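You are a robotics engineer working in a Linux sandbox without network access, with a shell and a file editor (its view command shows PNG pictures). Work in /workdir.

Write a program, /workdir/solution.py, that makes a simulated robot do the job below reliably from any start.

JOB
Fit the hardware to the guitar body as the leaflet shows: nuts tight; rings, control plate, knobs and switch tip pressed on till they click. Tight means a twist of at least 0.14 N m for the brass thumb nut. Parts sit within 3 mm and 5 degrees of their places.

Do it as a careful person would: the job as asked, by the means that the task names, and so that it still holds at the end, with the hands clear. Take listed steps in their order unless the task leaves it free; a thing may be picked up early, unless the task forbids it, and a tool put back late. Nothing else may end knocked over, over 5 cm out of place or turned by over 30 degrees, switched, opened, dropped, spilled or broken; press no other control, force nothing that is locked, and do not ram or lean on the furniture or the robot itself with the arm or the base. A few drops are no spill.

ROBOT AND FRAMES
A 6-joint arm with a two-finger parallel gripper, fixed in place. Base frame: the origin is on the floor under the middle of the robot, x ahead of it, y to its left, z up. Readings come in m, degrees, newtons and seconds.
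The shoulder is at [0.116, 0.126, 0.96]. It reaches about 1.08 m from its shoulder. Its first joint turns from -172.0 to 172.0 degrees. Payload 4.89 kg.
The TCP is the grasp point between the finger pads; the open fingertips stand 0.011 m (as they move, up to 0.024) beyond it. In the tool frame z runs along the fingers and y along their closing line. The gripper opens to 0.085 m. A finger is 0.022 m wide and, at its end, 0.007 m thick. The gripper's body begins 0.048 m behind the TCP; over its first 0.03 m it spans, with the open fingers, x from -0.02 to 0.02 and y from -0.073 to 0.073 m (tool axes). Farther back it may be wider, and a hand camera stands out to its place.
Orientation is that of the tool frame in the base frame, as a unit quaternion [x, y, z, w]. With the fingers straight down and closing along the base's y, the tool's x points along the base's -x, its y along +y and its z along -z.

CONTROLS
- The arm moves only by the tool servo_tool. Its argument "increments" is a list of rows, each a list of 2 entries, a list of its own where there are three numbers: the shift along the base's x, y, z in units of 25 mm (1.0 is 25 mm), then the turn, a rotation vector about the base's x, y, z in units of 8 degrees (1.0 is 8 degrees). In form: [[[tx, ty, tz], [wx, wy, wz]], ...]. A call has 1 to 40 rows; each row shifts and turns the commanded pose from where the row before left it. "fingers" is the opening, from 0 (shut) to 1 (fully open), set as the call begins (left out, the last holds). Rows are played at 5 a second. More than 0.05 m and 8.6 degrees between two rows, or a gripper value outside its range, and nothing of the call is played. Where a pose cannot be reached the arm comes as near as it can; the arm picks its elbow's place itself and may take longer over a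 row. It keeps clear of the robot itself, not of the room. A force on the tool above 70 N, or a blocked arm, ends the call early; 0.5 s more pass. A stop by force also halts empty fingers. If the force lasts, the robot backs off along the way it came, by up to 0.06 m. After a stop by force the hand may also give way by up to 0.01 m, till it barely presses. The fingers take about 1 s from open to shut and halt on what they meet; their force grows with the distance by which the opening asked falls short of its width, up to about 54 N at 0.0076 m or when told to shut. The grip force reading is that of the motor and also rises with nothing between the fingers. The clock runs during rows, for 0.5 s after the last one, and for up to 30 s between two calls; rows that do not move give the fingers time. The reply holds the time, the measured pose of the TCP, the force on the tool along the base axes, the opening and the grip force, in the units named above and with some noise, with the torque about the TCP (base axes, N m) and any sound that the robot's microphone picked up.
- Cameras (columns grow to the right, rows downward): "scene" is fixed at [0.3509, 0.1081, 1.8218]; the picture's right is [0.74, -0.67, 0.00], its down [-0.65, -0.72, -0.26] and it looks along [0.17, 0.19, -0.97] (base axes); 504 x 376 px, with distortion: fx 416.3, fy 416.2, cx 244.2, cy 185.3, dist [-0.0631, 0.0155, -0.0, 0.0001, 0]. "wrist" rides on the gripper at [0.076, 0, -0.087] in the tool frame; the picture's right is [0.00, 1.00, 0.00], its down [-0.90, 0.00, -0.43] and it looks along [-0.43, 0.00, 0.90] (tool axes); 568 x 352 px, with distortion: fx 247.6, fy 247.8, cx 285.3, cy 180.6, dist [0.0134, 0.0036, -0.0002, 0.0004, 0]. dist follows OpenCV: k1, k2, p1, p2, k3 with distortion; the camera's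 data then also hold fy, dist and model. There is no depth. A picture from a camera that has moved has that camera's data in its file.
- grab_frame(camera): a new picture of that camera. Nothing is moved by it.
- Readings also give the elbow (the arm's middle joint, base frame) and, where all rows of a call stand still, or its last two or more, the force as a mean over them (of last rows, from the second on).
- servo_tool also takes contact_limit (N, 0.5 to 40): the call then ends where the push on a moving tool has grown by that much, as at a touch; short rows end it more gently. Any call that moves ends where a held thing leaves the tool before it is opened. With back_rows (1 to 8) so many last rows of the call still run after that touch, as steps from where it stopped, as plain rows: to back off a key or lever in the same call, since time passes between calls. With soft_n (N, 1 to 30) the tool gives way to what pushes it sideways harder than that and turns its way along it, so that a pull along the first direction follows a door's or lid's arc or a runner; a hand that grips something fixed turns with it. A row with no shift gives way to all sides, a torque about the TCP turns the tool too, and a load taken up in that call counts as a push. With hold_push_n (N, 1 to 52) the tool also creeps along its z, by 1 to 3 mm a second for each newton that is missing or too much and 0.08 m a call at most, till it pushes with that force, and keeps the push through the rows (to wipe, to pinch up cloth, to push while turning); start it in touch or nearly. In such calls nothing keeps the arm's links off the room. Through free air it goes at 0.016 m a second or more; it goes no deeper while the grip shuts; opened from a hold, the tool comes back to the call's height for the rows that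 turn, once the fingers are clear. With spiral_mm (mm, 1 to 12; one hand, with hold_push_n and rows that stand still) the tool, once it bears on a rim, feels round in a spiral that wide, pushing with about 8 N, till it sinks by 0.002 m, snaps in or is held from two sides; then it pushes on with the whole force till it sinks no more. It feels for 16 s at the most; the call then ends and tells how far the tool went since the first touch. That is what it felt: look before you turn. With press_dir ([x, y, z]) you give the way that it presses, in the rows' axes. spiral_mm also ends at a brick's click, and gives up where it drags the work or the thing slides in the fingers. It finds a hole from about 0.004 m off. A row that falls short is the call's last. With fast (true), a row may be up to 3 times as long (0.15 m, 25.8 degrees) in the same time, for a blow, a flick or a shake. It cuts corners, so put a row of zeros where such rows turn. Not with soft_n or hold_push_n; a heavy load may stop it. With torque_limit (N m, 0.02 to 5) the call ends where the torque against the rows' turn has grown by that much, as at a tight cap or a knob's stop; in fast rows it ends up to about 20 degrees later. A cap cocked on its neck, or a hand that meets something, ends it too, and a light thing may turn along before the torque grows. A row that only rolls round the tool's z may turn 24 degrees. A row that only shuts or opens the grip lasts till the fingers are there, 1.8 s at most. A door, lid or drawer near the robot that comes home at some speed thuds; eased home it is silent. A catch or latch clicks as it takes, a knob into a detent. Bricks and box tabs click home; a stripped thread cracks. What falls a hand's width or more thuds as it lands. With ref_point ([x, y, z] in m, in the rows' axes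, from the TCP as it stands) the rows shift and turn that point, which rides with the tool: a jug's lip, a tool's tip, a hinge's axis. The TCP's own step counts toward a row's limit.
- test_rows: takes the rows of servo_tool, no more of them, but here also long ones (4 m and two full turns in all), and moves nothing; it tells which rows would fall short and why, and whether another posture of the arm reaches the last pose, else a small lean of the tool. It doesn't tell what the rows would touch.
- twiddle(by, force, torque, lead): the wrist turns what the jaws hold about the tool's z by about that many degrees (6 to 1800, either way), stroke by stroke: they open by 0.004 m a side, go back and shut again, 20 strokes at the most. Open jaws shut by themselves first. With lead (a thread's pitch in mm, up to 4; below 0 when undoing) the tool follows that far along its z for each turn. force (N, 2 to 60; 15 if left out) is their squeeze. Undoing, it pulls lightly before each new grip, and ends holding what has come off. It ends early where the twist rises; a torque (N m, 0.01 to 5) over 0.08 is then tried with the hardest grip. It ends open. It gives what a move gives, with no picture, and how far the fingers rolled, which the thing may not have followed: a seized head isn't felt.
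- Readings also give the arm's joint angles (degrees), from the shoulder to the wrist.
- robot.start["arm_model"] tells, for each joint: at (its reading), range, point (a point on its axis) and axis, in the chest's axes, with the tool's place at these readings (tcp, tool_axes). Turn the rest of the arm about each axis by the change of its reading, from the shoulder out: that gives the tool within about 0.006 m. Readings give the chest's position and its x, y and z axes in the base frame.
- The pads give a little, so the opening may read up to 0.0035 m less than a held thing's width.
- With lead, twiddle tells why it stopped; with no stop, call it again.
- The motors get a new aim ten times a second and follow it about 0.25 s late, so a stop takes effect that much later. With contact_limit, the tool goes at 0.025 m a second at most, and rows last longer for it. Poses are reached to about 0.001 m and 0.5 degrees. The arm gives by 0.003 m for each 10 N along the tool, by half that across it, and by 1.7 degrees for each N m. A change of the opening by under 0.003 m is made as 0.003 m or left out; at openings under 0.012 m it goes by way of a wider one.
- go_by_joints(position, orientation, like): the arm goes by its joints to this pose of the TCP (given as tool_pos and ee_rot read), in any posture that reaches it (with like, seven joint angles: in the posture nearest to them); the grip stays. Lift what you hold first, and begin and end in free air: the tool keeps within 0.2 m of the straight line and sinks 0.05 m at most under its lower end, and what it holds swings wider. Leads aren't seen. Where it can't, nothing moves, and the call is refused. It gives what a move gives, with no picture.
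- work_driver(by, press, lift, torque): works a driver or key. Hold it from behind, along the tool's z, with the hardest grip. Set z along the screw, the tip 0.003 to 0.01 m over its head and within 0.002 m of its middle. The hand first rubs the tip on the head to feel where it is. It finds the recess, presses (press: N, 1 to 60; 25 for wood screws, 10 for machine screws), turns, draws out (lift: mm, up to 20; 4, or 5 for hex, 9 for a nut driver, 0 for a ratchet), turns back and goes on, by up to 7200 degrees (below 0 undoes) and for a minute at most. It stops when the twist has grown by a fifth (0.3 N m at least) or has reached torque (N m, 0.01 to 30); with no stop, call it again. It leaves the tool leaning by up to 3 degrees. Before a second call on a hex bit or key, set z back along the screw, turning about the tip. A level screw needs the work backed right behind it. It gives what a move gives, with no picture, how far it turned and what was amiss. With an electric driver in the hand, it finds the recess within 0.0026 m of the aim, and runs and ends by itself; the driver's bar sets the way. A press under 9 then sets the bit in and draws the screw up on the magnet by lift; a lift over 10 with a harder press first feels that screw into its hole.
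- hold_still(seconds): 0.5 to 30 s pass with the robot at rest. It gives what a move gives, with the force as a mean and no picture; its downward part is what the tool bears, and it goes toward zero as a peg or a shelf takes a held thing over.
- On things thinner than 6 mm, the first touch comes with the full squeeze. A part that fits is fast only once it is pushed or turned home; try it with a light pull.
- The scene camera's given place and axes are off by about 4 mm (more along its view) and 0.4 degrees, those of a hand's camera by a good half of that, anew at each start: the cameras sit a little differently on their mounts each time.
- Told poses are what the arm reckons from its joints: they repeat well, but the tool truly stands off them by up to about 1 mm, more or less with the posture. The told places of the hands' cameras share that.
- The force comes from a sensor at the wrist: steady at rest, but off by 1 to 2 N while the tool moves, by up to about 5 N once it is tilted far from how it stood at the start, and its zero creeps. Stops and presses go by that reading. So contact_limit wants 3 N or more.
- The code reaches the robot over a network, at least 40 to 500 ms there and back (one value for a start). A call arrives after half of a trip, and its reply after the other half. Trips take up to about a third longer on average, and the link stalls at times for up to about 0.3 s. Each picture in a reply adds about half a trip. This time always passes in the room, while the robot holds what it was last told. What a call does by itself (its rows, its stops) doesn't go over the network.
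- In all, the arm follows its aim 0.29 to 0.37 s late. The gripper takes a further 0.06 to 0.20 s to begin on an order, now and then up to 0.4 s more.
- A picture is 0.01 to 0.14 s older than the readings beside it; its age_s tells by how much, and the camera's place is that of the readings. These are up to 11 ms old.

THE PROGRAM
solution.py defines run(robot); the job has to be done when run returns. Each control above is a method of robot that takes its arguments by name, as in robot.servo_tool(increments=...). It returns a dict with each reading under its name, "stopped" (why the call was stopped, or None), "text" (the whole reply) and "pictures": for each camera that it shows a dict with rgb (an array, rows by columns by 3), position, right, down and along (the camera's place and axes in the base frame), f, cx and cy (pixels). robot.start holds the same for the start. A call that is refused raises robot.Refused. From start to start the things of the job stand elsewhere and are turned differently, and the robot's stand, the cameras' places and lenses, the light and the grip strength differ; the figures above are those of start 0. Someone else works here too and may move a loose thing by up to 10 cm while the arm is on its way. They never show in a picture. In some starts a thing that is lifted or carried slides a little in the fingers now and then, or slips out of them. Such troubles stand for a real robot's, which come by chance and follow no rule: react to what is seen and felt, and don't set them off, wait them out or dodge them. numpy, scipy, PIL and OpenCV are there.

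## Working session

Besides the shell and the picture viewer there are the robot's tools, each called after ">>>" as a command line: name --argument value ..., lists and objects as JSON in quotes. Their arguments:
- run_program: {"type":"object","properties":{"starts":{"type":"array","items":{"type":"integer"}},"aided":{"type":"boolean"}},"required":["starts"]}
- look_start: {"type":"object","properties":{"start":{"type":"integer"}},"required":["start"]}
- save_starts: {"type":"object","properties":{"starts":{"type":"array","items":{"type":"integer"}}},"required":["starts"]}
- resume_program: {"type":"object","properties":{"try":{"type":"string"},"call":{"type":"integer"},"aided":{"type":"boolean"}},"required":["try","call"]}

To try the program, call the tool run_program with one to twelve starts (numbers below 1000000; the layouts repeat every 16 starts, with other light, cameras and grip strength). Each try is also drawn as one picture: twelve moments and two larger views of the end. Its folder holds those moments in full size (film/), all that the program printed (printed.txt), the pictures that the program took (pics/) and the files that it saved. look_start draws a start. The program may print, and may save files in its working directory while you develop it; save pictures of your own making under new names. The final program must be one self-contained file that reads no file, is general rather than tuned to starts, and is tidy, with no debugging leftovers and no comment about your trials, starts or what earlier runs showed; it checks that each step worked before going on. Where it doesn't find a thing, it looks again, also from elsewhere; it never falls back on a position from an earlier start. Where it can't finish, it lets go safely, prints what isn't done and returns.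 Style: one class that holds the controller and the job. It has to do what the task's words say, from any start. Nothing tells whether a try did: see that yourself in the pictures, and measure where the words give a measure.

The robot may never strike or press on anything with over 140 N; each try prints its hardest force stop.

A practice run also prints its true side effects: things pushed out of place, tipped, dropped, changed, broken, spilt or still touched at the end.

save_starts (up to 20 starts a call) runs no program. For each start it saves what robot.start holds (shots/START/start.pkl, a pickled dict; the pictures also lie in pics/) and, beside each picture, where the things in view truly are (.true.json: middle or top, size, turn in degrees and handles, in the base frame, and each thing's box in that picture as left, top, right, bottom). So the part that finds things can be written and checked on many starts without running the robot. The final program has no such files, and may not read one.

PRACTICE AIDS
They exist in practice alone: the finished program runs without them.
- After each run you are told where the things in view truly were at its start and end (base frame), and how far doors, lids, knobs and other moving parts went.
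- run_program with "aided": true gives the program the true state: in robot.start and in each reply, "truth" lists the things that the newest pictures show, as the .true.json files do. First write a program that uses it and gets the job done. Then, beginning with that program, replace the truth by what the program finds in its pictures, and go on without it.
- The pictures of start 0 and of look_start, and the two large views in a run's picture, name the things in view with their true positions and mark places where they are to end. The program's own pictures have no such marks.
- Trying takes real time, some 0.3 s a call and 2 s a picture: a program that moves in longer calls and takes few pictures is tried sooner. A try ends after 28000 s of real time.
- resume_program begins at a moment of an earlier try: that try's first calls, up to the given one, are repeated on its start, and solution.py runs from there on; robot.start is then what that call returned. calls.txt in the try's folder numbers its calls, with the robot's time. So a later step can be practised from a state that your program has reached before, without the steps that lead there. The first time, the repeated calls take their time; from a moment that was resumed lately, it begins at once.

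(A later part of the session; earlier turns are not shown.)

```bash
cd /workdir; cat src/c_arm.py
```

```text
# ---------------------------------------------------------------- the controller and the job

class GuitarJob:
    """Drives the arm and does the job. A step that fails raises RuntimeError."""

    STILL = [[0.0] * 3, [0.0] * 3]
    FULL_OPENING = 85 * MM
    GIVE = np.array([0.15, 0.15, 0.3]) * MM

    def __init__(self, robot):
        self.robot = robot
        self.sounds = ""
        self.read(robot.start)
        arm = robot.start["arm_model"]
        points, axes = np.array(arm["point"]), np.array(arm["axis"])
        flat = points - np.outer(points @ axes[1], axes[1])
        self.arm = Record(base=np.array(robot.start["chest position"]) + points[0], roll=arm["range"][6][1] - 2,
                          offset=(points[6] - points[0]) @ axes[1], upper=length(flat[3] - flat[1]),
                          fore=length(flat[4] - flat[3]), wrist=abs((points[6] - points[4]) @ axes[5]),
                          hand=(arm["tcp"] - points[5]) @ axes[6])
        self.camera = inverse(self.tool) @ make_view(robot.start["pictures"]["wrist"]).told
        self.mount = Record(pose=np.eye(4))
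        self.table = 0.74
        self.tone = None
        self.guitar = None
        self.leaflet = []
        self.mats = []
        self.slots = [Record(**vars(slot)) for slot in SLOTS]
        self.parts = [Record(name=slot.name, shape=SHAPES[slot.name], pose=None, seen=None, mistaken=[], regrasps=0)
                      for slot in SLOTS]
        self.held = None
        self.grasp = None
        self.width = 0.0
        self.grasps = {}
        self.tare = np.zeros(3)

    # ---- readings and motion

    def read(self, reply):
        self.tool = pose(Rotation.from_quat(reply["ee_rot"]).as_matrix(), reply["tool_pos"])
        self.opening = reply["grip_width"]
        self.force = np.array(reply.get("mean force", reply["force"]))
        self.sounds += str(reply.get("heard", ""))
        self.reply = reply
        return reply

    def posture(self, T):
        """The arm at one or many tool poses: its spare reach, its last joint's roll, where its wrist lies."""
        arm, x, z = self.arm, T[..., :3, 0], T[..., :3, 2]
        knuckle = T[..., :3, 3] - arm.hand * z
        out = knuckle - arm.base
        ahead = heading(np.degrees(np.arctan2(out[..., 1], out[..., 0])
                                   - np.arcsin(np.minimum(1.0, arm.offset / length(out[..., :2])))))
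        side = np.cross(Z, ahead)
        link = unit(np.cross(z, side))
        wrist = knuckle - arm.wrist * link
        stretch = np.hypot(dot(wrist - arm.base, ahead), wrist[..., 2] - arm.base[2])
        roll = np.degrees(np.arctan2(dot(np.cross(x, link), z), -dot(link, x)))
        spare = arm.upper + arm.fore - 6 * MM - stretch
        return Record(spare=spare, roll=roll, ahead=ahead,
                      ok=(spare > 0) & (stretch > 0.25) & (abs(roll) < arm.roll) & (abs(dot(z, side)) < 0.94),
                      joints=np.stack([knuckle + 0.06 * z, knuckle, wrist, wrist - arm.offset * side], -2))

    def waypoints(self, start, goal, step):
        """Poses on a straight way to the goal, with the wrist rolling evenly within its range."""
        rolls = self.posture(start).roll, self.posture(goal).roll
        lean = angle(start[:3, 2], goal[:3, 2])
        axis = unit(np.cross(start[:3, 2], goal[:3, 2])) if lean > 1e-3 else X
        turning = max(length(rotation_between(start, goal)), np.hypot(lean, rolls[1] - rolls[0]))
        count = int(max(length(goal[:3, 3] - start[:3, 3]) / step, turning / 7.0)) + 1
        while count < 400:
            poses = []
            for share in np.arange(1, count) / count:
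                T = pose(turn(axis, lean * share)[:3, :3] @ start[:3, :3],
                         start[:3, 3] + share * (goal[:3, 3] - start[:3, 3]))
                posture = self.posture(T)
                T[:3, 3] += posture.ahead * min(posture.spare + 2 * MM, 0)
                slip = rolls[0] + share * (rolls[1] - rolls[0]) - self.posture(T).roll
                poses.append(T @ turn(Z, slip))
            poses.append(goal)
            if all(length(rotation_between(a, b)) < 8 and length(b[:3, 3] - a[:3, 3]) < 0.048
                   for a, b in zip([start] + poses, poses)):
                return poses
            count += 1 + count // 8
        raise RuntimeError("no smooth way for the arm")

    def way(self, start, goals, step):
        return [T for a, b in zip([start, *goals], goals) for T in self.waypoints(a, b, step)]

    def play(self, rows, **options):
        """Play rows, in several calls if need be; tells whether they all ran."""
        for first in range(0, len(rows), 40):
            if self.read(self.robot.servo_tool(increments=rows[first:first + 40], **options))["stopped"]:
                return False
        return True

    def move(self, *goals, step=0.04, **options):
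        poses = self.way(self.tool, goals, step)
        return self.play([[((b[:3, 3] - a[:3, 3]) / 0.025).tolist(), (rotation_between(a, b) / 8).tolist()]
                          for a, b in zip([self.tool] + poses, poses)] + [self.STILL], **options)

    def is_at(self, goal, within, degrees):
        return length(goal[:3, 3] - self.tool[:3, 3]) < within and length(rotation_between(self.tool, goal)) < degrees

    def go(self, *goals, step=0.04, opening=None):
        """Move through free air and come to rest at the last goal."""
        options = {} if opening is None else {"fingers": min(opening / self.FULL_OPENING, 1.0)}
        for legs in (goals, goals[-1:]):
            if not self.move(*legs, step=step, **options):
                raise RuntimeError(f"the arm was stopped: {self.reply['stopped']}")
            if self.is_at(goals[-1], 4 * MM, 2):
                return
        raise RuntimeError("the arm fell short of its goal")

    def home_in(self, goal, within=0.35 * MM):
        """Go to a pose close by as exactly as the arm can."""
        for _ in range(5):
            if self.is_at(goal, within, 0.4):
                break
            self.go(goal, step=0.01)

    def lower(self, goal, step, limit):
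        """Go slowly to a pose; tells whether the hand got there without a touch."""
        return self.move(goal, step=step, contact_limit=limit)

    def set_fingers(self, opening):
        self.play([self.STILL] * 4, fingers=min(opening / self.FULL_OPENING, 1.0))

    def ease(self):
        """Give way till the tool presses on nothing."""
        for _ in range(3):
            push = self.force - self.tare
            if length(push) < 2.5:
                break
            axes = self.tool[:3, :3]
            self.play([[(axes @ (push @ axes * self.GIVE) / 0.025).tolist(), [0.0] * 3]] + [self.STILL] * 2)

    def raised(self, T, height):
        """The pose lifted till the TCP is at this height, drawn in where the arm is too short."""
        T = shift(z=max(0.0, height - T[2, 3])) @ T
        posture = self.posture(T)
        return shift(*posture.ahead * min(posture.spare, 0)) @ T

    def hang(self, T):
        """How far the fingertips, or what they hold, reach under the TCP at a tool pose."""
        if not self.held:
            return 0.028
        return T[2, 3] - apply(T @ inverse(self.grasp), self.held.shape.skin)[:, 2].min()

    def travel(self, goal, opening=None):
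        """Go up, across over everything on the table, and down to the goal."""
        height = self.table + GUITAR_HEIGHT + 0.036 + max(self.hang(self.tool), self.hang(goal))
        back = -Y if self.guitar is None else -self.guitar[:3, 1]
        for rise, aside in product((0, 0.02, 0.05, 0.1, 0.2, 0.3), (0, 0.08)):
            ends = [self.raised(T, height + rise) for T in (self.tool, goal)]
            route = [ends[0], *(self.raised(shift(*back * aside) @ T, 0) for T in ends if aside), ends[1]]
            poses = np.array(self.way(route[0], route[1:], 0.02))
            if self.room(poses, max(opening or 0, self.opening), self.things(), self.held).min() > 4 * MM:
                break
        self.go(*route, goal, opening=opening, step=0.03 if self.held else 0.04)

    # ---- room for the hand

    def things(self, but=None):
        """The (shape, pose) of everything that is known to lie on the table."""
        known = [(p.shape, p.pose) for p in self.parts if p.pose is not None and p is not but and p is not self.held]
        return known + self.leaflet + self.mats + ([(GUITAR, self.guitar)] if self.guitar is not None else [])

    def gaps(self, points, things, table=None, horizon=0.02):
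        """How far each point is from the table and, up to the horizon, from these things."""
        flat = points.reshape(-1, 3)
        gap, low, high = flat[:, 2] - (table or self.table), flat.min(0), flat.max(0)
        for shape, T in things:
            centre = apply(T, shape.centre)
            if length(centre - np.clip(centre, low, high)) < shape.radius + horizon:
                local = apply(inverse(T), flat)
                near = ((local > shape.low - horizon) & (local < shape.high + horizon)).all(1)
                if near.any():
                    gap[near] = np.minimum(gap[near], distance(shape, local[near]))
        return gap.reshape(points.shape[:-1])

    def room(self, poses, opening, things, load=None):
        """The least room that the wrist, the camera, the hand and its load have to spare at each tool pose."""
        def spread(tools, points):
            return points @ tools[:, :3, :3].transpose(0, 2, 1) + tools[:, None, :3, 3]

        balls = np.hstack([spread(poses, apply(self.camera, -12 * MM * Z[None])), self.posture(poses).joints])
        spare = (self.gaps(balls, things, horizon=0.09) - [0.034, 0.05, 0.06, 0.07, 0.065]).min(1)
        points, margins = hand_skin(round(opening / MM))
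        if load:
            points = np.vstack([points, apply(inverse(self.grasp), load.shape.skin)])
            margins = np.r_[margins, np.zeros(len(load.shape.skin))]
        clear = spare > 0
        if clear.any():
            gaps = self.gaps(spread(poses[clear], points), things, horizon=0.012)
            spare[clear] = np.minimum(spare[clear], (gaps - margins).min(1))
        return spare

    def easiest(self, poses, costs, opening, things):
        """Of these tool poses, the cheapest that the arm can take with room to spare: (cost, index, room)."""
        posture = self.posture(poses)
        sights = poses[:, :3, :3] @ -self.camera[:3, 3]
        costs = (costs + 0.3 * angle(poses[:, :3, 2], -Z) + 0.3 * np.maximum(angle(sights, -Z) - 45, 0)
                 + 400 * np.maximum(0.03 - posture.spare, 0) + 0.3 * np.maximum(abs(posture.roll) - 150, 0)
                 + 0.005 * abs(posture.roll))
        order = np.flatnonzero(posture.ok & (posture.spare > 5 * MM))
        order, most = order[np.argsort(costs[order])], -6 * MM
        for batch in np.split(order, np.arange(2, len(order), 16)):
            if len(batch):
                rooms = self.room(poses[batch], opening, things)
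                most = max(most, rooms.max())
                if most > 0:
                    first = batch[np.argmax(rooms > 0)]
                    return costs[first], first, most
        return np.inf, None, most

    # ---- looking

    def look(self):
        view = make_view(self.robot.grab_frame(camera="wrist")["pictures"]["wrist"])
        self.tool = view.told @ inverse(self.camera)
        view.pose, view.table = view.told @ self.mount.pose, self.tone
        view.hand = [(bulk(hand_solids(self.opening)), self.tool)]
        return view

    def aim(self, point, span, ray, but=None):
        """Put the camera about `span` from a point, looking at it as nearly along `ray` as the arm allows."""
        index, slant, back = np.meshgrid(np.arange(len(ATTITUDES)), (8, 18, 28), (0, 0.025, 0.06, 0.11))
        poses, slant, back = ATTITUDES[index.ravel()], slant.ravel(), back.ravel()
        sights = dot(poses[:, :3, :3], (heading(slant) @ np.array([Z, -X, Y]))[:, None])
        eyes = point - sights * (span + back)[:, None]
        poses[:, :3, 3] = eyes - poses[:, :3, :3] @ self.camera[:3, 3]
        posture = self.posture(poses)
        cost = (angle(sights, ray) + 0.25 * angle(poses[:, :3, 2], -Z) + 0.1 * abs(slant - 18) + 250 * back
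                + 0.015 * abs(posture.roll - self.posture(self.tool).roll))
        order = np.flatnonzero(posture.ok)[np.argsort(cost[posture.ok])]
        for batch in np.split(order, np.arange(12, len(order), 12)):
            for k in batch[self.room(poses[batch], self.FULL_OPENING, self.things(), self.held) > 8 * MM]:
                if not any(hidden(shape, apply(inverse(T), eyes[k]), apply(inverse(T), point[None] + 5 * MM * Z), 0)[0]
                           for shape, T in self.things(but)):
                    self.travel(poses[k], None if self.held else self.FULL_OPENING)
                    return self.look()
        raise RuntimeError("no place to look from")

    def on_guitar(self, x, y, z=0.0):
        return apply(self.guitar, np.array([x, y, z]))

    def slanted(self, bearing, slant):
        """A line of sight that is `slant` degrees off the vertical, towards a bearing on the guitar."""
        return heading(yaw_of(self.guitar) + bearing) * np.sin(np.radians(slant)) - Z * np.cos(np.radians(slant))
```

```bash
cd /workdir; cat src/d_find.py src/d_grasp.py
```

```text
    # ---- finding the guitar, the leaflet and the mats

    def spot_guitar(self, view, middle, half, cell):
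        """The likeliest (score, pose) of the guitar in one view, within a square of the table."""
        maps = chart([view], shift(*middle[:2], self.table + GUITAR_HEIGHT), (half, half), cell)
        if view.table is None:
            points = apply(maps.frame, maps.points[::2, ::2].reshape(-1, 3))
            tones = tone(sample(view.image, project(view, points[in_sight(view, points, [])])))
            wood = tones[tones[:, 1] > np.median(tones[:, 1])]
            view.table = np.median(wood[wood[:, 2] > np.median(wood[:, 2])], 0)
        others = [(self.held.shape, self.tool @ inverse(self.grasp))] if self.held else []
        trials = [fit(GUITAR, T, [view], (10, 10, 0.1, 0.01, 0.01, 5), (5, 4, 3, 2, 1.5), others)
                  for T in search(maps, GUITAR, np.eye(4), {0.0: 1.0}, range(0, 360, 4), 3)]
        return max([(score(GUITAR, T, [view], others), T) for T in trials] + [(0.0, None)], key=lambda trial: trial[0])

    def overlook(self, point):
        """A picture of the table around a point, from high above."""
        return self.aim(np.r_[point[:2], self.table + 0.06], 0.38, -Z)

    def find_guitar(self):
        """Find the guitar in the scene, or else by sweeping the table with the hand's camera."""
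        self.go(self.raised(self.tool, self.table + 0.3))
        _, guess = self.spot_guitar(make_view(self.robot.start["pictures"]["scene"]), 0.6 * X, 0.7, 6 * MM)
        for point in ([] if guess is None else [guess[:3, 3]]) + list(0.65 * heading(np.array([0, 35, -35, 70, -70]))):
            for _ in range(2):
                value, guess = self.spot_guitar(self.overlook(point), point, 0.4, 4 * MM)
                if value > 0.3:
                    self.guitar = guess
                    self.stand_leaflet(guess @ shift(0, 0.16, -GUITAR_HEIGHT) @ LEAFLET_LEAN)
                    return
                if value < 0.12:
                    break
                point = guess[:3, 3]
        raise RuntimeError("the guitar body was not found")

    def calibrate(self):
        """Fit the guitar and the camera's true place on the hand together, from all round."""
        views = [self.aim(self.on_guitar(x, y), span, self.slanted(bearing, slant)) for x, y, span, bearing, slant in (
            (-0.02, -0.01, 0.27, 90, 18), (-0.085, -0.03, 0.18, -40, 18), (-0.04, -0.03, 0.19, 30, 42),
            (0.02, -0.01, 0.19, 140, 38), (-0.04, -0.03, 0.18, 220, 18))]
        self.guitar = fit(GUITAR, self.guitar, views, (10, 10, 8, 0.3, 0.3, 3), (8, 6, 4, 3, 2, 1.5, 1.2, 1.2),
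                          mount=self.mount)
        self.table = self.guitar[2, 3] - GUITAR_HEIGHT
        grid = np.array(list(product(np.arange(-0.5, 0.5, 0.01), np.arange(-0.18, 0.17, 0.01), [-GUITAR_HEIGHT])))
        bare = (GUITAR.outline(grid) > 0.02) & ((abs(abs(grid[:, 0]) - MAT_OFFSET) > 0.11) | (abs(grid[:, 1]) > 0.16))
        points = apply(self.guitar, grid[bare])
        self.tone = np.median(np.vstack([
            tone(sample(view.image, project(view, points)))[in_sight(view, points, [(GUITAR, self.guitar)])]
            for view in views]), 0)
        for view in views:
            view.table = self.tone
        if score(GUITAR, self.guitar, views) < 0.45:
            raise RuntimeError("the guitar body does not fit its pictures")
        return views

    def stand_leaflet(self, T):
        self.leaflet = [(LEAFLET, T), (LEAFLET_FOOT, T @ inverse(LEAFLET_LEAN))]

    def find_fixture(self, shape, rest, views, x, y, cell):
        """Find a mat or the leaflet near its usual place beside the guitar."""
        things = [(GUITAR, self.guitar)]
        maps = chart(views, self.guitar @ shift(x, y, -GUITAR_HEIGHT), (0.33, 0.33), cell, things)
        near = np.float32(length(maps.points) < 0.15)
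        trials = [fit(shape, T, views, (5, 5, 0.1, 0.03, 0.03, 2), (4, 3, 2, 1.5), things)
                  for T in search(maps, shape, rest, {0.0: near}, range(-44, 45, 2), 3)]
        if not trials:
            raise RuntimeError("the leaflet or a mat was not found")
        return max(trials, key=lambda T: score(shape, T, views, things))

    def survey(self):
        """Map the table: the guitar, the leaflet, the two mats and every part that shows."""
        self.find_guitar()
        views = self.calibrate()
        sides = {x: [self.aim(self.on_guitar(x, y, -0.03), 0.25, -Z) for y in (-0.12, 0, 0.12)]
                 for x in (-MAT_OFFSET, MAT_OFFSET)}
        self.stand_leaflet(self.find_fixture(LEAFLET, LEAFLET_LEAN, sum(sides.values(), views), 0, 0.2, 6 * MM))
        self.mats = [(MAT, self.find_fixture(MAT, np.eye(4), sides[x], x, 0, 3 * MM)) for x in sides]
        for x, parts in zip(sides, (self.parts[4:], self.parts[:4])):
            self.spot(parts, sides[x], self.on_guitar(1.1 * x, 0.03), (0.2, 0.27))

    # ---- finding the parts

    def settle(self, shape, guess, views, propped=True):
        """The best (score, pose) of a part near a guess: level on what is under it, or propped on an edge."""
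        centre = apply(guess, shape.centre)
        things = [(other, T) for other, T in self.things()
                  if distance(other, apply(inverse(T), centre[None]))[0] < shape.radius + 0.04]
        axes = np.vstack([guess[:3, :3].T, -guess[:3, :3].T])
        level = align(axes[np.argmax(axes[:, 2])], Z, centre) @ guess
        if shape.is_round and abs(guess[2, 2]) < 0.7:
            level = align(guess[:3, 2], guess[:3, 2] * [1, 1, 0], centre) @ guess
        lowest = apply(level, shape.skin)[:, 2].min() - self.table
        starts = [(shift(z=height - lowest) @ level, (4, 4, 0.15, 0.05, 0.05, 6), 0.0)
                  for height in FLOORS if abs(height - lowest) < 0.015]
        if propped:
            floor = 0 if lowest < 0.03 else GUITAR_HEIGHT
            for side in heading(np.arange(4) * 90 + np.degrees(np.arctan2(*axes[np.argmin(abs(axes[:, 2]))][1::-1]))):
                slope = np.degrees(np.arctan2(MAT_HEIGHT, 0.8 * np.ptp(apply(level, shape.skin) @ side)))
                T = turn(np.cross(side, Z), min(slope, 25), centre) @ level
                T[2, 3] += self.table + floor - apply(T, shape.skin)[:, 2].min()
                if self.gaps(apply(T, shape.skin), things, -1.0).min() < 5 * MM:
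                    starts.append((T, (4, 4, 2, 10, 10, 6), 0.04))
        best = (0.0, guess)
        for start, freedom, doubt in starts:
            T = fit(shape, start, views, freedom, (4, 3, 2, 1.5, 1.2), things)
            points = apply(T, shape.skin)
            amiss = abs(self.gaps(points, things).min())
            if doubt:
                amiss = max(amiss, self.gaps(points, things, -1.0).min())
            value = score(shape, T, views, things) - doubt - 60 * max(amiss - 1.5 * MM, 0)
            best = max(best, (value, T), key=lambda trial: trial[0])
        return best

    def candidates(self, shape, maps, views, count):
        """The (score, pose) of places on a chart where a part may lie, the best first."""
        grid, floors, found = apply(maps.frame, maps.points[::2, ::2]), {}, []
        for height in FLOORS:
            above, under = (self.gaps(grid + (height + z) * Z, self.things()) for z in (7 * MM, 0))
            floors[height] = cv2.resize(np.float32((above > 2 * MM) & (under < 7 * MM)), maps.points.shape[1::-1])
        for up, doubt in zip(shape.rests, (0.0, 0.02, 0.1, 0.1)):
            if sum(value > 0.6 - doubt for value, _ in found) >= count:
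                break
            spins = np.arange(0, 180 if up[2] and len(shape.spins) == 2 else 360, min(15, 0.17 / shape.radius))
            spins = [0] if shape.is_round and up[2] else spins
            trials = [self.settle(shape, T, views, propped=False)
                      for T in search(maps, shape, resting(shape, up), floors, spins, 2 + count)]
            for _, T in sorted(trials, key=lambda trial: -trial[0])[:1 + count]:
                value, T = self.settle(shape, T, views)
                found.append((value - doubt, T))
        return sorted(found, key=lambda trial: -trial[0])

    def spot(self, parts, views, middle, half, cell=1.5 * MM, least=0.2):
        """Look for these parts in the views, within a rectangle of the table that is square to the guitar."""
        frame = pose(self.guitar[:3, :3], [*middle[:2], self.table])
        maps = chart(views, frame, half, cell, self.leaflet[:1] + [(GUITAR, self.guitar)])
        for name, shape in SHAPES.items():
            wanted = [part for part in parts if part.name == name]
            for value, T in self.candidates(shape, maps, views, len(wanted)) if wanted else ():
                centre = apply(T, shape.centre)
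                if wanted and value > least and self.gaps(centre[None], self.things())[0] > 2 * MM and (
                        value > 0.45 or all(length(centre - place) > 0.012 for place in wanted[0].mistaken)):
                    part = wanted.pop(0)
                    part.pose, part.seen = T, centre

    def hunt(self, part, round_number):
        """Look for a missing part: around where it was last seen, then all over the table."""
        places = [self.on_guitar(x, y) for x in (-0.36, -0.14, 0.14, 0.36) for y in (-0.1, 0.1)]
        if part.seen is not None:
            places = [part.seen] + sorted(places, key=lambda place: length(place - part.seen))
        for place in places:
            point = np.r_[place[:2], self.table + 0.03]
            point -= self.guitar[:3, 1] * max(0.0, apply(inverse(self.guitar), point)[1] - 0.14)
            views = [self.aim(point, 0.24, self.slanted(bearing + 60 * round_number, 20)) for bearing in (30, 150)]
            self.spot([part], views, place, (0.17, 0.17), least=0.25)
            if part.pose is not None:
                return

    def locate(self, part):
        """Find a loose part exactly, from close by."""
        shape = part.shape
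        for round_number in range(5):
            if part.pose is None:
                self.hunt(part, round_number)
            if part.pose is None:
                continue
            guess, centre = part.pose, apply(part.pose, shape.centre)
            rays = [self.slanted(60 + 45 * round_number, 15), self.slanted(130 + 45 * round_number, 40)]
            if shape.is_round and abs(guess[2, 2]) < 0.7:
                rays = [unit(guess[:3, 2] * side - Z) for side in (-1, 1)] + [-Z]
            views = [self.aim(centre, 0.165, ray, but=part) for ray in rays]
            part.pose = None
            self.spot([part], views, centre, (shape.radius + 0.03,) * 2, MM, 0.28)
            if part.pose is not None and length(part.seen - centre) < 0.03:
                return views
            if part.pose is None and round_number:
                part.mistaken.append(centre)
        raise RuntimeError(f"the {part.name} was not found")

    # ---- planning a grasp

    def plan(self, part, targets, costs, sunk=0.0):
        """The cheapest way to take a part and bring it to one of the target poses, or None.

        All targets have the same side up, and lie `sunk` below the surface around them.
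        """
        shape, others = part.shape, self.things(but=part)
        if part.name not in self.grasps:
            self.grasps[part.name] = grasp_table(shape)
        grasps = self.grasps[part.name]

        def burden(T, depth):
            up, slopes = T[2, :3], T[2, :3] @ grasps.poses[:, :3, :3]
            clear = (grasps.poses[:, :3, 3] @ up + finger_reach(grasps.widths) * slopes[:, 2] - 0.012 * abs(slopes[:, 0])
                     - (grasps.widths / 2 + 8 * MM) * abs(slopes[:, 1]) - (shape.skin @ up).min() - depth)
            tilt = angle(slopes, -Z)
            return np.where((tilt < 82) & (clear > 0.7 * MM), 0.3 * tilt, np.inf), 3 * MM / np.maximum(clear, MM)

        start = part.pose
        if shape.is_round:
            start = start @ turn(Z, np.degrees(np.arctan2(start[2, 1], start[2, 0])))
        starts = np.array([start @ turn(Z, spin) for spin in (shape.spins if shape.is_round else (0,))])
        skews = np.array([0] if shape.is_round else [0, -8, 8, -16, 16])
        taking, putting = np.array([burden(T, 0.0) for T in starts]).min(0), burden(targets[0], sunk)
        own = grasps.costs + taking[1] + putting[1]
        bounds, best = own + taking[0] + putting[0] + costs.min(), Record(cost=np.inf)
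        while bounds.min() < best.cost - 1:
            k = np.argmin(bounds)
            G, width = grasps.poses[k], grasps.widths[k]
            leans = np.array([turn(X, skew, (finger_reach(width) - 4 * MM) * Z) for skew in skews])
            takes = (starts[:, None] @ G @ leans).reshape(-1, 4, 4)
            for spare, risk in ((12 * MM, 0), (6 * MM, 6)):
                take, first, room = self.easiest(takes, np.tile(1.5 * abs(skews), len(starts)) + risk,
                                                 width + spare, others + [(shape, part.pose)])
                if first is not None:
                    break
            if first is not None:
                put, second, room = self.easiest(targets @ G, costs, width + 6 * MM, others)
                if own[k] + take + put < best.cost:
                    best = Record(cost=own[k] + take + put, shallow=grasps.depths[k] < 2.2 * MM, grasp=G, width=width, opening=width + spare,
                                  start=starts[first // len(skews)], take=takes[first], target=targets[second])
            near = length(grasps.poses[:, :3, 3] - G[:3, 3]) < (-room + 0.1 * MM if room <= 0 else 0.02)
            bounds[near & (grasps.families == grasps.families[k])] = np.inf
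        return best if best.cost < np.inf else None

    def free_places(self, part, rest):
        """Poses with their costs in which a part can be set down in the clear, for a better grasp."""
        cell, radius = 4 * MM, length(apply(rest, part.shape.skin)[:, :2]).max() + 4 * MM
        x, y = np.meshgrid(np.arange(-0.44, 0.44, cell), np.arange(-0.17, 0.14, cell))
        things, poses, costs = self.things(but=part), [], []
        for height in FLOORS:
            local = np.stack([x, y, 0 * x + height - GUITAR_HEIGHT], -1)
            points = apply(self.guitar, local)
            clear = self.gaps(points + 5 * MM * Z, things) > 4 * MM
            firm = clear & (self.gaps(points, things) < MM)
            firm &= distance(GUITAR.cavities, local.reshape(-1, 3)).reshape(x.shape) > cell
            firm, clear = (cv2.distanceTransform(np.pad(np.uint8(mask), 1), cv2.DIST_L2, 5)[1:-1, 1:-1] * cell
                           for mask in (firm, clear))
            points = points[(firm > radius) & (clear > radius + 0.016)]
            reach = length(points[:, :2] - self.arm.base[:2])
            cost = (20 * length(points - part.pose[:3, 3]) + 300 * np.maximum(abs(reach - 0.65) - 0.15, 0)
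                    + 5 * (height == GUITAR_HEIGHT))
            for _ in range(10 if height == GUITAR_HEIGHT else 3):
                if np.isfinite(cost).any():
                    k = np.argmin(cost)
                    for T in (shift(*points[k]) @ turn(Z, spin) @ rest for spin in ANY_TURN):
                        poses.append(T)
                        costs.append(cost[k] + 12 * (1 + unit(points[k] - self.arm.base)[:2] @ T[:2, 2]))
                    cost[length(points - points[k]) < 0.04] = np.inf
        return np.array(poses), np.array(costs)

    def plan_regrasp(self, part):
        """A way to set a part down nearer and more upright than it lies, or None."""
        shape = part.shape
        ups = (Z, X) if shape.is_round else (Z, Y, -Y, X, -X)
        for steps in range(regrasps(shape, part.pose[2, :3]) + 1):
            plans = []
            for up in (up for up in ups if regrasps(shape, up) == steps):
                targets, costs = self.free_places(part, resting(shape, up))
                plans.append(self.plan(part, targets, costs) if len(targets) else None)
            if any(plans):
                return min(filter(None, plans), key=lambda plan: plan.cost)
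        return None

    # ---- taking and setting down

    def pick(self, part, plan, views):
        """Take a part as planned, after a last look at it."""
        shape, take = part.shape, plan.take
        self.travel(self.raised(take, take[2, 3] + 0.035), plan.opening)
        view, others = self.look(), self.things(but=part)
        T = fit(shape, part.pose, [view], (1.5, 1.5, 0.1, 0.05, 0.05, 2), (3, 2, 1.5, 1.2), others)
        if score(shape, T, [view], others) < 0.45 * score(shape, part.pose, views, others):
            raise RuntimeError(f"the {part.name} is no longer where it was")
        offset = apply(T, shape.centre) - apply(part.pose, shape.centre)
        take = (shift(*offset) if shape.is_round else T @ inverse(part.pose)) @ take
        part.pose = T
        if not self.lower(shift(z=2 * MM) @ take, 5 * MM, 8):
            raise RuntimeError(f"the fingers met something beside the {part.name}")
        if plan.shallow:
            self.home_in(shift(z=MM) @ take)
            self.tare = self.force
            self.lower(shift(z=-2 * MM) @ take, 0.5 * MM, 4)
            self.ease()
        else:
            self.home_in(take, 0.5 * MM)
        self.set_fingers(0.0)
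        if not -4 * MM < self.opening - plan.width < 2 * MM:
            raise RuntimeError(f"the fingers did not close on the {part.name}")
        self.held, self.grasp, self.width = part, plan.grasp, self.opening
        self.go(self.raised(self.tool, self.tool[2, 3] + 0.02), step=8 * MM)

    def look_at_load(self):
        """Take a picture and correct how the held part sits in the fingers; returns the view."""
        if self.opening < self.width - 3 * MM:
            raise RuntimeError(f"the {self.held.name} has slipped out")
        view, shape, axes = self.look(), self.held.shape, self.tool[:3, :3]
        start, pads = self.tool @ inverse(self.grasp), apply(self.tool, (finger_reach(self.width) - 4 * MM) * Z)
        down = unit(-Z + axes[:, 1] * axes[2, 1])
        best = (0.0, start)
        for slide, swing in ((0, 0), (3, 0), (6, 0), (0, -8), (0, 8), (0, -18), (0, 18)):
            guess = shift(*down * slide * MM) @ turn(axes[:, 1], swing, pads) @ start
            T = fit(shape, guess, [view], (1.2, 0.7, 0.7, 0.3, 2, 0.3), (4, 3, 2, 1.5, 1.2), axes=axes)
            value = score(shape, T, [view]) * (0.85 if slide or swing else 1.0)
            best = max(best, (value, T), key=lambda trial: trial[0])
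        self.grasp = inverse(best[1]) @ self.tool
        return view

    def tool_for(self, target):
        """The tool pose that brings the held part to a target; a round part may keep any spin."""
        return target @ self.grasp

    def release(self):
        """Let go of the held part where it is, and lift the hand clear."""
        part, self.held = self.held, None
        part.pose = self.tool @ inverse(self.grasp)
        part.seen = apply(part.pose, part.shape.centre)
        self.set_fingers(self.width + 6 * MM)
        self.go(self.raised(self.tool, self.tool[2, 3] + 0.035), step=0.01)

    def set_down(self, target):
        """Put the held part down on a free place."""
        self.travel(shift(z=0.02) @ self.tool_for(target))
        self.look_at_load()
        self.go(shift(z=6 * MM) @ self.tool_for(target), step=0.01)
        self.tare = self.force
        self.lower(shift(z=-4 * MM) @ self.tool_for(target), MM, 3)
        self.ease()
        self.release()
```

```bash
cd /workdir; cat src/d_job.py dev/x_debug.py dev/runs.py
```

```text
    # ---- fitting the parts

    def shift_guitar(self, T):
        """Take the guitar, with what is fitted to it, to lie at T."""
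        for slot in self.slots:
            if slot.part:
                slot.part.pose = T @ inverse(self.guitar) @ slot.part.pose
        self.guitar = T

    def place_of(self, slot, height):
        """The pose of a part at a height over its place; the controls follow the plate as it was fitted."""
        T = self.guitar @ shift(z=height) @ slot.pose
        plate = self.slots[PLATE]
        if plate.done and slot.name in ("switch tip", "knob"):
            point = apply(plate.part.pose @ inverse(self.guitar @ shift(z=plate.seat) @ plate.pose), T[:3, 3])
            T[:2, 3] = point[:2]
        return T

    def sight_guitar(self, view):
        """Correct the guitar's place, and that of the plate on it, from a view near by."""
        load = [(self.held.shape, self.tool @ inverse(self.grasp))] if self.held else []
        others = load + [thing for thing in self.things() if thing[0] is not GUITAR]
        T = fit(GUITAR, self.guitar, [view], (2, 2, 0.1, 0.02, 0.02, 0.7), (4, 3, 2, 1.5, 1.2), others)
        if score(GUITAR, T, [view], others) < 0.25:
            point = self.guitar[:3, 3]
            value, T = self.spot_guitar(self.overlook(point), point, 0.35, 4 * MM)
            if value < 0.2:
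                raise RuntimeError("the guitar body is no longer in sight")
            self.shift_guitar(T)
            return False
        self.shift_guitar(T)
        if self.slots[PLATE].done:
            plate = self.slots[PLATE].part
            plate.pose = fit(plate.shape, plate.pose, [view], (0.7, 0.7, 0.1, 0.02, 0.02, 0.5), (2, 1.5, 1.2),
                             load + self.things(but=plate))
        return True

    def insert(self, slot, spin):
        """Bring the held part over its place, line it up and lower it in."""
        def tool_at(height):
            return self.tool_for(self.place_of(slot, height) @ spin)

        for _ in range(3):
            self.travel(tool_at(0.036))
            if self.sight_guitar(self.look_at_load()):
                break
        self.go(tool_at(slot.entry + 5 * MM), step=0.015)
        if not self.sight_guitar(self.look_at_load()):
            raise RuntimeError("the guitar body has moved")
        if self.easiest(tool_at(slot.rest + 3 * MM)[None], 0, self.width + 4 * MM, self.things())[1] is None:
            raise RuntimeError(f"the {slot.name} has shifted too far in the fingers")
        self.home_in(tool_at(slot.entry + 2 * MM))
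        self.set_fingers(0.0)
        self.tare = self.force
        for spiral in (2, 4, 0):
            self.lower(shift(z=tool_at(slot.rest - 2 * MM)[2, 3] - self.tool[2, 3]) @ self.tool, MM, 6)
            short = self.tool[2, 3] - tool_at(slot.rest)[2, 3]
            if short < 1.3 * MM or not spiral:
                break
            self.play([self.STILL] * 5, hold_push_n=12, spiral_mm=spiral, press_dir=[0, 0, -1])
            self.ease()
        self.ease()
        if short > max(1.3 * MM, 0.5 * (slot.entry - slot.rest)):
            raise RuntimeError(f"the {slot.name} does not go in")
        slot.part = self.held
        self.release()

    def inspect(self, slot, height):
        """Look whether a slot's part lies in its place, at about this height."""
        part, place = slot.part, self.place_of(slot, height)
        centre = apply(place, part.shape.centre)
        views = [self.aim(centre + 6 * MM * Z, 0.165, self.slanted(bearing, 35), but=part) for bearing in (45, 135)]
        self.sight_guitar(views[-1])
        others, place = self.things(but=part), self.place_of(slot, height)
        T = fit(part.shape, place, views, (1.5, 1.5, 2, 2, 2, 2), (4, 3, 2, 1.5, 1.2), others)
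        off = inverse(place) @ T
        if (score(part.shape, T, views, others) < 0.25 or length(off[:2, 3]) > 2.5 * MM or abs(off[2, 3]) > 3 * MM
                or angle(off[:3, 2], Z) > 5):
            return False
        part.pose = shift(*(T[:2, 3] - place[:2, 3])) @ turn(Z, 0 if part.shape.is_round else yaw_of(off), place[:3, 3]) @ place
        return True

    def from_above(self, slot, height, opening):
        """Bring the fingertips, pointing straight down, to 8 mm over a height on a slot's part."""
        part = slot.part
        grip = shift(z=height + finger_reach(opening)) @ turn(Y, 180) @ turn(Z, 90)
        poses = np.array([part.pose @ turn(Z, spin) @ grip for spin in (ANY_TURN if part.shape.is_round else HALF_TURNS)])
        rolls = abs(self.posture(poses).roll - self.posture(self.tool).roll)
        _, k, _ = self.easiest(poses, 0.02 * rolls, opening, self.things(but=part))
        if k is None:
            raise RuntimeError(f"no room for the hand over the {slot.name}")
        self.travel(shift(z=part.shape.high[2] - height + 8 * MM) @ poses[k], opening)
        self.home_in(shift(z=part.shape.high[2] - height + 4 * MM) @ poses[k])
        self.set_fingers(opening)
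        self.tare = self.force
        return poses[k]

    def press(self, slot):
        """Press a part home with the fingertips."""
        touch = self.from_above(slot, *slot.press)
        home = touch[2, 3] + self.place_of(slot, slot.seat)[2, 3] - slot.part.pose[2, 3]
        self.lower(shift(z=home - 2 * MM - self.tool[2, 3]) @ self.tool, 2 * MM, 5)
        for force in (25, 40, 52):
            if "snap" in self.sounds:
                break
            self.play([self.STILL] * 10, hold_push_n=force)
            self.play([self.STILL] * 2)
        depth = self.tool[2, 3] - home
        self.ease()
        self.go(self.raised(self.tool, self.tool[2, 3] + 0.03), step=0.01)
        if "snap" not in self.sounds and depth > 0.5 * MM:
            raise RuntimeError(f"the {slot.name} did not click home")

    def tighten(self, slot):
        """Screw a nut down till it is tight."""
        width = 2 * slot.part.shape.high[0]
        grip = self.from_above(slot, 3.5 * MM, width + 8 * MM)
        if not self.lower(grip, 2 * MM, 6):
            raise RuntimeError("the fingers met something beside the nut")
        self.home_in(grip)
        for _ in range(6):
            reply = self.read(self.robot.twiddle(by=1800, force=15, torque=0.2, lead=1.0))
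            if reply["stopped"]:
                break
        self.set_fingers(width + 8 * MM)
        self.go(self.raised(self.tool, self.tool[2, 3] + 0.03), step=0.01)

    def is_awkward(self, part, plan):
        """Whether a grasp is too slight, too slanted or too blind for fitting the part with it."""
        axes = (plan.target @ plan.grasp)[:3, :3]
        return (plan.shallow or angle(axes[:, 2], -Z) > (27 if part.shape.is_round else 50)
                or angle(axes @ self.camera[:3, 3], Z) > 85)

    def bring(self, slot):
        """One go at getting a part into its slot; it may only be set down for a better grasp."""
        loose = [p for p in self.parts if p.name == slot.name and all(p is not s.part for s in self.slots)]
        part = min(loose, key=lambda p: np.inf if p.pose is None else length(p.pose[:2, 3] - self.arm.base[:2]))
        views = self.locate(part)
        place = self.place_of(slot, slot.rest)
        targets = np.array([place @ turn(Z, spin) for spin in part.shape.spins])
        plan = direct = self.plan(part, targets, np.zeros(len(targets)), -slot.rest)
        if direct is None or part.regrasps < 3 and self.is_awkward(part, direct):
            plan = self.plan_regrasp(part) or direct
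        if plan is None:
            raise RuntimeError(f"no way to grasp the {part.name}")
        self.pick(part, plan, views)
        if plan is direct:
            self.sounds = ""
            self.insert(slot, inverse(place) @ plan.target)
        else:
            part.regrasps += 1
            self.set_down(plan.target)

    def fill(self, slot):
        """One go at a slot, from wherever it has got to."""
        if not slot.part:
            self.bring(slot)
        if slot.part and not self.inspect(slot, slot.rest):
            slot.part = None
            raise RuntimeError(f"the {slot.name} is not in its place")
        if slot.part:
            if slot.press is not None:
                self.press(slot)
            elif slot.name == "nut":
                self.tighten(slot)
            slot.part.pose = shift(z=slot.seat - slot.rest) @ slot.part.pose
            slot.done = True

    def recover(self):
        """After a step that failed: empty the hand safely and lift it clear."""
        if self.held and self.opening < self.width - 3 * MM:
            self.held.pose, self.held.seen, self.held = None, self.tool[:3, 3], None
        if self.held:
            self.go(self.raised(self.tool, self.tool[2, 3] + 0.02), step=8 * MM)
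            self.held.pose = self.tool @ inverse(self.grasp)
            targets, costs = self.free_places(self.held, resting(self.held.shape, Z))
            _, k, _ = self.easiest(targets @ self.grasp, costs, self.width + 6 * MM, self.things())
            self.set_down(targets[k])
        else:
            self.set_fingers(self.opening + 8 * MM)
            self.move(self.raised(self.tool, self.tool[2, 3] + 0.03), step=0.01)

    def do(self):
        self.survey()
        for slot in self.slots:
            for _ in range(8):
                try:
                    self.fill(slot)
                except RuntimeError as trouble:
                    print(f"{slot.name}: {trouble}")
                    self.recover()
                if slot.done:
                    break
        self.go(self.raised(self.tool, self.table + 0.25))
        print("Not done:", [slot.name for slot in self.slots if not slot.done])


def run(robot):
    GuitarJob(robot).do()


# ================= development only =================
import time, pickle, traceback
def _r(v, k=1): return np.round(np.asarray(v, float), k).tolist()
def _rel(A, B):
    D = inverse(A) @ B
    return _r(np.r_[D[:3, 3] * 1000, Rotation.from_matrix(D[:3, :3]).as_rotvec(degrees=True)])
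_LOG = open("log.txt", "w")
_SCORES = []
_score = score
def score(shape, T, views, others=()):
    v = _score(shape, T, views, others); _SCORES.append(v); return v
class Debug(GuitarJob):
    calls = 0; views = []; npic = 0
    def log(self, *a, loud=False):
        print("[%d t%.0f]" % (self.calls, self.reply["t"]), *a, file=_LOG, flush=True)
        if loud: print("[%d]" % self.calls, *a)
    def body(self, T): return _r(apply(inverse(self.guitar), T[:3, 3]) * 1000) if self.guitar is not None else _r(T[:3, 3], 3)
    def read(self, reply):
        r = super().read(reply)
        if reply is not self.robot.start: self.calls += 1
        extra = {k: v for k, v in reply.items() if k not in ('t','tool_pos','ee_rot','force','moment','grip_width','gripper_force','joint angles','elbow','chest position','chest axes','stopped','text','pictures','truth','mean force','stops so far','arm_model',"joints allow a turn about the tool's z of") and not k.startswith('stopped in')}
        if extra or reply.get("stopped"): self.log("   reply", str(reply.get("stopped"))[:110], extra, "tcp", self.body(self.tool) if hasattr(self, "guitar") else "", "w%.1f" % (self.opening * 1e3), "F", _r(self.force))
        return r
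    def look(self):
        v = super().look(); self.calls += 1
        self.views.append(dict(call=self.calls, pose=v.pose, tool=self.tool, opening=self.opening, tone=self.tone, things=self.named(), held=self.held and (self.held.name, self.tool @ inverse(self.grasp))))
        return v
    def named(self):
        return [(p.name, p.pose) for p in self.parts if p.pose is not None and p is not self.held] + [("guitar", self.guitar)] + [("mat", T) for _, T in self.mats] + [("leaflet", T) for _, T in self.leaflet[:1]]
    def where(self, p): return None if p.pose is None else "%s %s t%d" % (p.name[:6], _r(apply(p.pose, p.shape.centre), 3), angle(p.pose[:3, 2], Z))
    def calibrate(self):
        v = super().calibrate(); self.log("calibrated", _r(self.guitar[:3, 3], 4), "%.1f" % yaw_of(self.guitar), "score %.2f" % _SCORES[-1], "mount", _rel(np.eye(4), self.mount.pose)); return v
    def survey(self):
        super().survey(); self.log("survey missing", [p.name for p in self.parts if p.pose is None])
    def candidates(self, shape, maps, views, count):
        c = super().candidates(shape, maps, views, count)
        self.log("   cand", [n for n in SHAPES if SHAPES[n] is shape][0], ["%.2f %s t%d" % (v, _r(apply(T, shape.centre), 3), angle(T[:3, 2], Z)) for v, T in c[:count + 1]]); return c
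    def hunt(self, part, n):
        self.log("HUNT", part.name, n, loud=True); super().hunt(part, n)
    def pick(self, part, plan, views):
        self.log("pick", self.where(part), "c%.0f w%.0f+%.0f tilt %.0f/%.0f" % (plan.cost, plan.width * 1e3, (plan.opening - plan.width) * 1e3, angle(plan.take[:3, 2], -Z), angle((plan.target @ plan.grasp)[:3, 2], -Z)), "tip", _r(apply(plan.grasp, finger_reach(plan.width) * Z) * 1e3), "shallow" * int(plan.shallow))
        P, n = part.pose, len(_SCORES)
        try: super().pick(part, plan, views)
        finally: self.log("   picked w%.1f" % (self.opening * 1e3), "scores", _r(_SCORES[n:], 2), "moved", _rel(P, part.pose))
    def look_at_load(self):
        G, n = self.grasp, len(_SCORES); v = super().look_at_load()
        c = self.held.shape.centre
        self.log("   inhand", _r((apply(inverse(self.grasp), c) - apply(inverse(G), c)) * 1e3), _rel(np.eye(4), inverse(self.grasp) @ G)[3:], _r(_SCORES[n:], 2), "w%.1f" % (self.opening * 1e3)); return v
    def sight_guitar(self, view):
        g, n = self.guitar, len(_SCORES); ok = super().sight_guitar(view)
        self.log("   guitar", _rel(g, self.guitar), _r(_SCORES[n:], 2), loud=not ok); return ok
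    def off(self):
        return _rel(self.guitar @ self.slot.pose, self.tool @ inverse(self.grasp))[:5] if self.held else self.body(self.tool)
    def lower(self, goal, step, limit):
        a = self.off(); ok = super().lower(goal, step, limit)
        self.log("   lower", a, "->", self.off(), "free" if ok else "touch", "F", _r(self.force - self.tare)); return ok
    def play(self, rows, **o):
        ok = super().play(rows, **o)
        if "hold_push_n" in o: self.log("   push", o, self.off(), "F", _r(self.force - self.tare))
        return ok
    def set_down(self, target):
        self.log("set_down", self.body(target), _r(target[2, :3], 0)); super().set_down(target)
    def insert(self, slot, spin):
        self.log("insert", slot.name); super().insert(slot, spin)
    def inspect(self, slot, height):
        ok = super().inspect(slot, height)
        self.log("inspect", slot.name, ok, "%.2f" % _SCORES[-1], _rel(self.place_of(slot, height), self.last_fit), loud=not ok); return ok
    def fill(self, slot):
        self.slot = slot; self.log("==== fill", slot.name); t0 = time.process_time()
        try: super().fill(slot)
        except RuntimeError as e: self.log("TROUBLE", e); raise
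        self.log("done" if slot.done else "staged", self.sounds, "cpu %.0f" % (time.process_time() - t0))
_fit = fit
def fit(*a, **k):
    Debug.last_fit = T = _fit(*a, **k); return T
def run(robot):
    job = Debug(robot)
    try: job.do()
    except Exception:
        job.log("\n".join(l[:150] for l in traceback.format_exc().splitlines() if "~~" not in l and "^^" not in l)[-700:], loud=True)
    finally:
        pickle.dump(job.views, open("views.pkl", "wb")); job.log("end t%.0f cpu %.0f" % (job.reply["t"], time.process_time()), loud=True)
import sys,pickle,glob,os; sys.path[:0]=['/workdir/dev','/workdir']
from lib import *
from solution import *
ALL=dict(SHAPES,guitar=GUITAR,mat=MAT,leaflet=LEAFLET)
def rundir(r): return sorted(glob.glob(f'/workdir/runs/*{r}*'))[-1]
def views(r):
    d=rundir(r); out={}
    for e in pickle.load(open(d+'/views.pkl','rb')):
        f=d+'/pics/%03d_wrist.png'%e['call']
        if os.path.exists(f): out[e['call']]=(f,e)
    class D(dict):
        def __missing__(s,k):
            f,e=out[k]; p=load(f); v=make_view(p); v.pose=e['pose']; v.table=e['tone']; v.hand=[(bulk(hand_solids(e['opening'])),e['tool'])]
            v.e=e; v.p=p; v.things=[(ALL[n],T) for n,T in e['things']]; s[k]=v; return v
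    D.calls=sorted(out); return D()
def show(v,centre,items=(),size=70,scale=5,gain=1.0,text=None,others=()):
    u=project(v,np.array(centre)[None])[0]; M=np.array([[scale,0,size*scale/2-u[0]*scale],[0,scale,size*scale/2-u[1]*scale]])
    im=cv2.warpAffine(v.p['rgb'],M,(int(size*scale),int(size*scale)),flags=cv2.INTER_CUBIC); im=np.ascontiguousarray(np.clip(im[...,::-1]*gain,0,255).astype(np.uint8))
    for S,T in items:
        for q in outline_in(v,S,T,others)[1]: cv2.circle(im,tuple(np.round(M@[*q,1]).astype(int)),1,(0,255,0),-1)
    if text is not None: cv2.putText(im,str(text),(3,14),0,.5,(0,255,255),1)
    return im
def thing(v,name,near=None):
    c=[T for n,T in v.e['things'] if n==name]
    return c[0] if near is None else min(c,key=lambda T:length(T[:3,3]-near))
```

```bash
cd /workdir; ls runs | tail -20; ls runs/014*; cat dev/lib.py dev/data.py; cat dev/build.sh; df -h . | tail -1
```

```text
009_start112
009_start113
009_start114
009_start115
009_start116
009_start117
009_start118
009_start119
010_start112
010_start121
010_start122
010_start123
010_start124
010_start125
010_start126
010_start127
011_start127
012_start127
013_start127
014_start127
calls.txt
film
film.png
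log.txt
pics
printed.txt
solution.py
views.pkl
import json,glob,cv2,numpy as np,os
def load(path):
    p=json.load(open(path[:-4]+'.json'))
    p={k:(np.array(v,float) if isinstance(v,list) else v) for k,v in p.items()}
    p['rgb']=np.ascontiguousarray(cv2.imread(path)[...,::-1]); p['path']=path
    return p
def pics(run,cam='wrist'):
    return [load(f) for f in sorted(glob.glob(f'/workdir/runs/{run}/pics/*_{cam}.png'),key=lambda f:int(os.path.basename(f).split('_')[0]))]
def proj(p,P):
    P=np.asarray(P,float)-p['position']; z=P@p['along']
    x=P@p['right']/z;y=P@p['down']/z;r=x*x+y*y;k1,k2,p1,p2,k3=p['dist'];k=1+k1*r+k2*r*r
    return np.stack([p['f']*(x*k+2*p1*x*y+p2*(r+2*x*x))+p['cx'],p['fy']*(y*k+p1*(r+2*y*y)+2*p2*x*y)+p['cy']],-1)
def truth(s):
    return json.load(open(f'/workdir/shots/{s%16}/pics/000_scene.true.json'))['things']
def crop(p,P,w,h,scale,gain=1.0):
    u,v=proj(p,P)
    M=np.array([[scale,0,w*scale/2-u*scale],[0,scale,h*scale/2-v*scale]])
    im=cv2.warpAffine(p['rgb'],M,(int(w*scale),int(h*scale)),flags=cv2.INTER_CUBIC)
    return np.clip(im[...,::-1]*gain,0,255).astype(np.uint8)
def sheet(ims,cols,out='/workdir/dev/a.png'):
    ims=list(ims); h=max(i.shape[0] for i in ims); w=max(i.shape[1] for i in ims)
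    ims=[cv2.copyMakeBorder(i,0,h-i.shape[0],0,w-i.shape[1],cv2.BORDER_CONSTANT) for i in ims]
    while len(ims)%cols: ims.append(np.zeros_like(ims[0]))
    cv2.imwrite(out,np.vstack([np.hstack(ims[i:i+cols]) for i in range(0,len(ims),cols)]))
import sys,pickle,glob,os; sys.path[:0]=['/workdir/dev','/workdir']
from lib import *
from solution import *
NAMES={'pickup ring':'ring','brass thumb nut':'nut','wooden knob':'knob'}
RUNS=['010_start112']+[f'009_start{s}' for s in range(113,120)]+['008_start8']+[f'010_start{s}' for s in range(121,128)]
def dataset(k):
    run=RUNS[k]; L=pickle.load(open(f'/workdir/runs/{run}/log.pkl','rb'))
    V=[]
    for p,(kind,tag,tool) in zip(pics(run)[1:],L['log']):
        v=make_view(p); v.pose=v.told@L['mount']; v.hand=[(bulk(hand_solids(.085)),v.told@inverse(L['camera']))]; v.kind,v.tag,v.p=kind,tag,p; V.append(v)
    L['views']=V; L['scene']=make_view(pics(run,'scene')[0]); L['wrist0']=make_view(pics(run)[0]); return L
def draw(v,items,gain=1.0,scale=2,box=None):
    im=cv2.resize(np.clip(v.image[...,::-1]*gain,0,255).astype(np.uint8),None,fx=scale,fy=scale,interpolation=cv2.INTER_CUBIC)
    for S,T in items:
        for u in outline_in(v,S,T,())[1]: cv2.circle(im,tuple(np.round((u+.5)*scale-.5).astype(int)),1,(0,255,0),-1)
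    return im
cd /workdir; cat src/a_geom.py src/b_vision.py src/c_arm.py $(ls src/d_*.py 2>/dev/null) "$@" > solution.py
/dev/vda        252G  1.8G   80G   3% /
```

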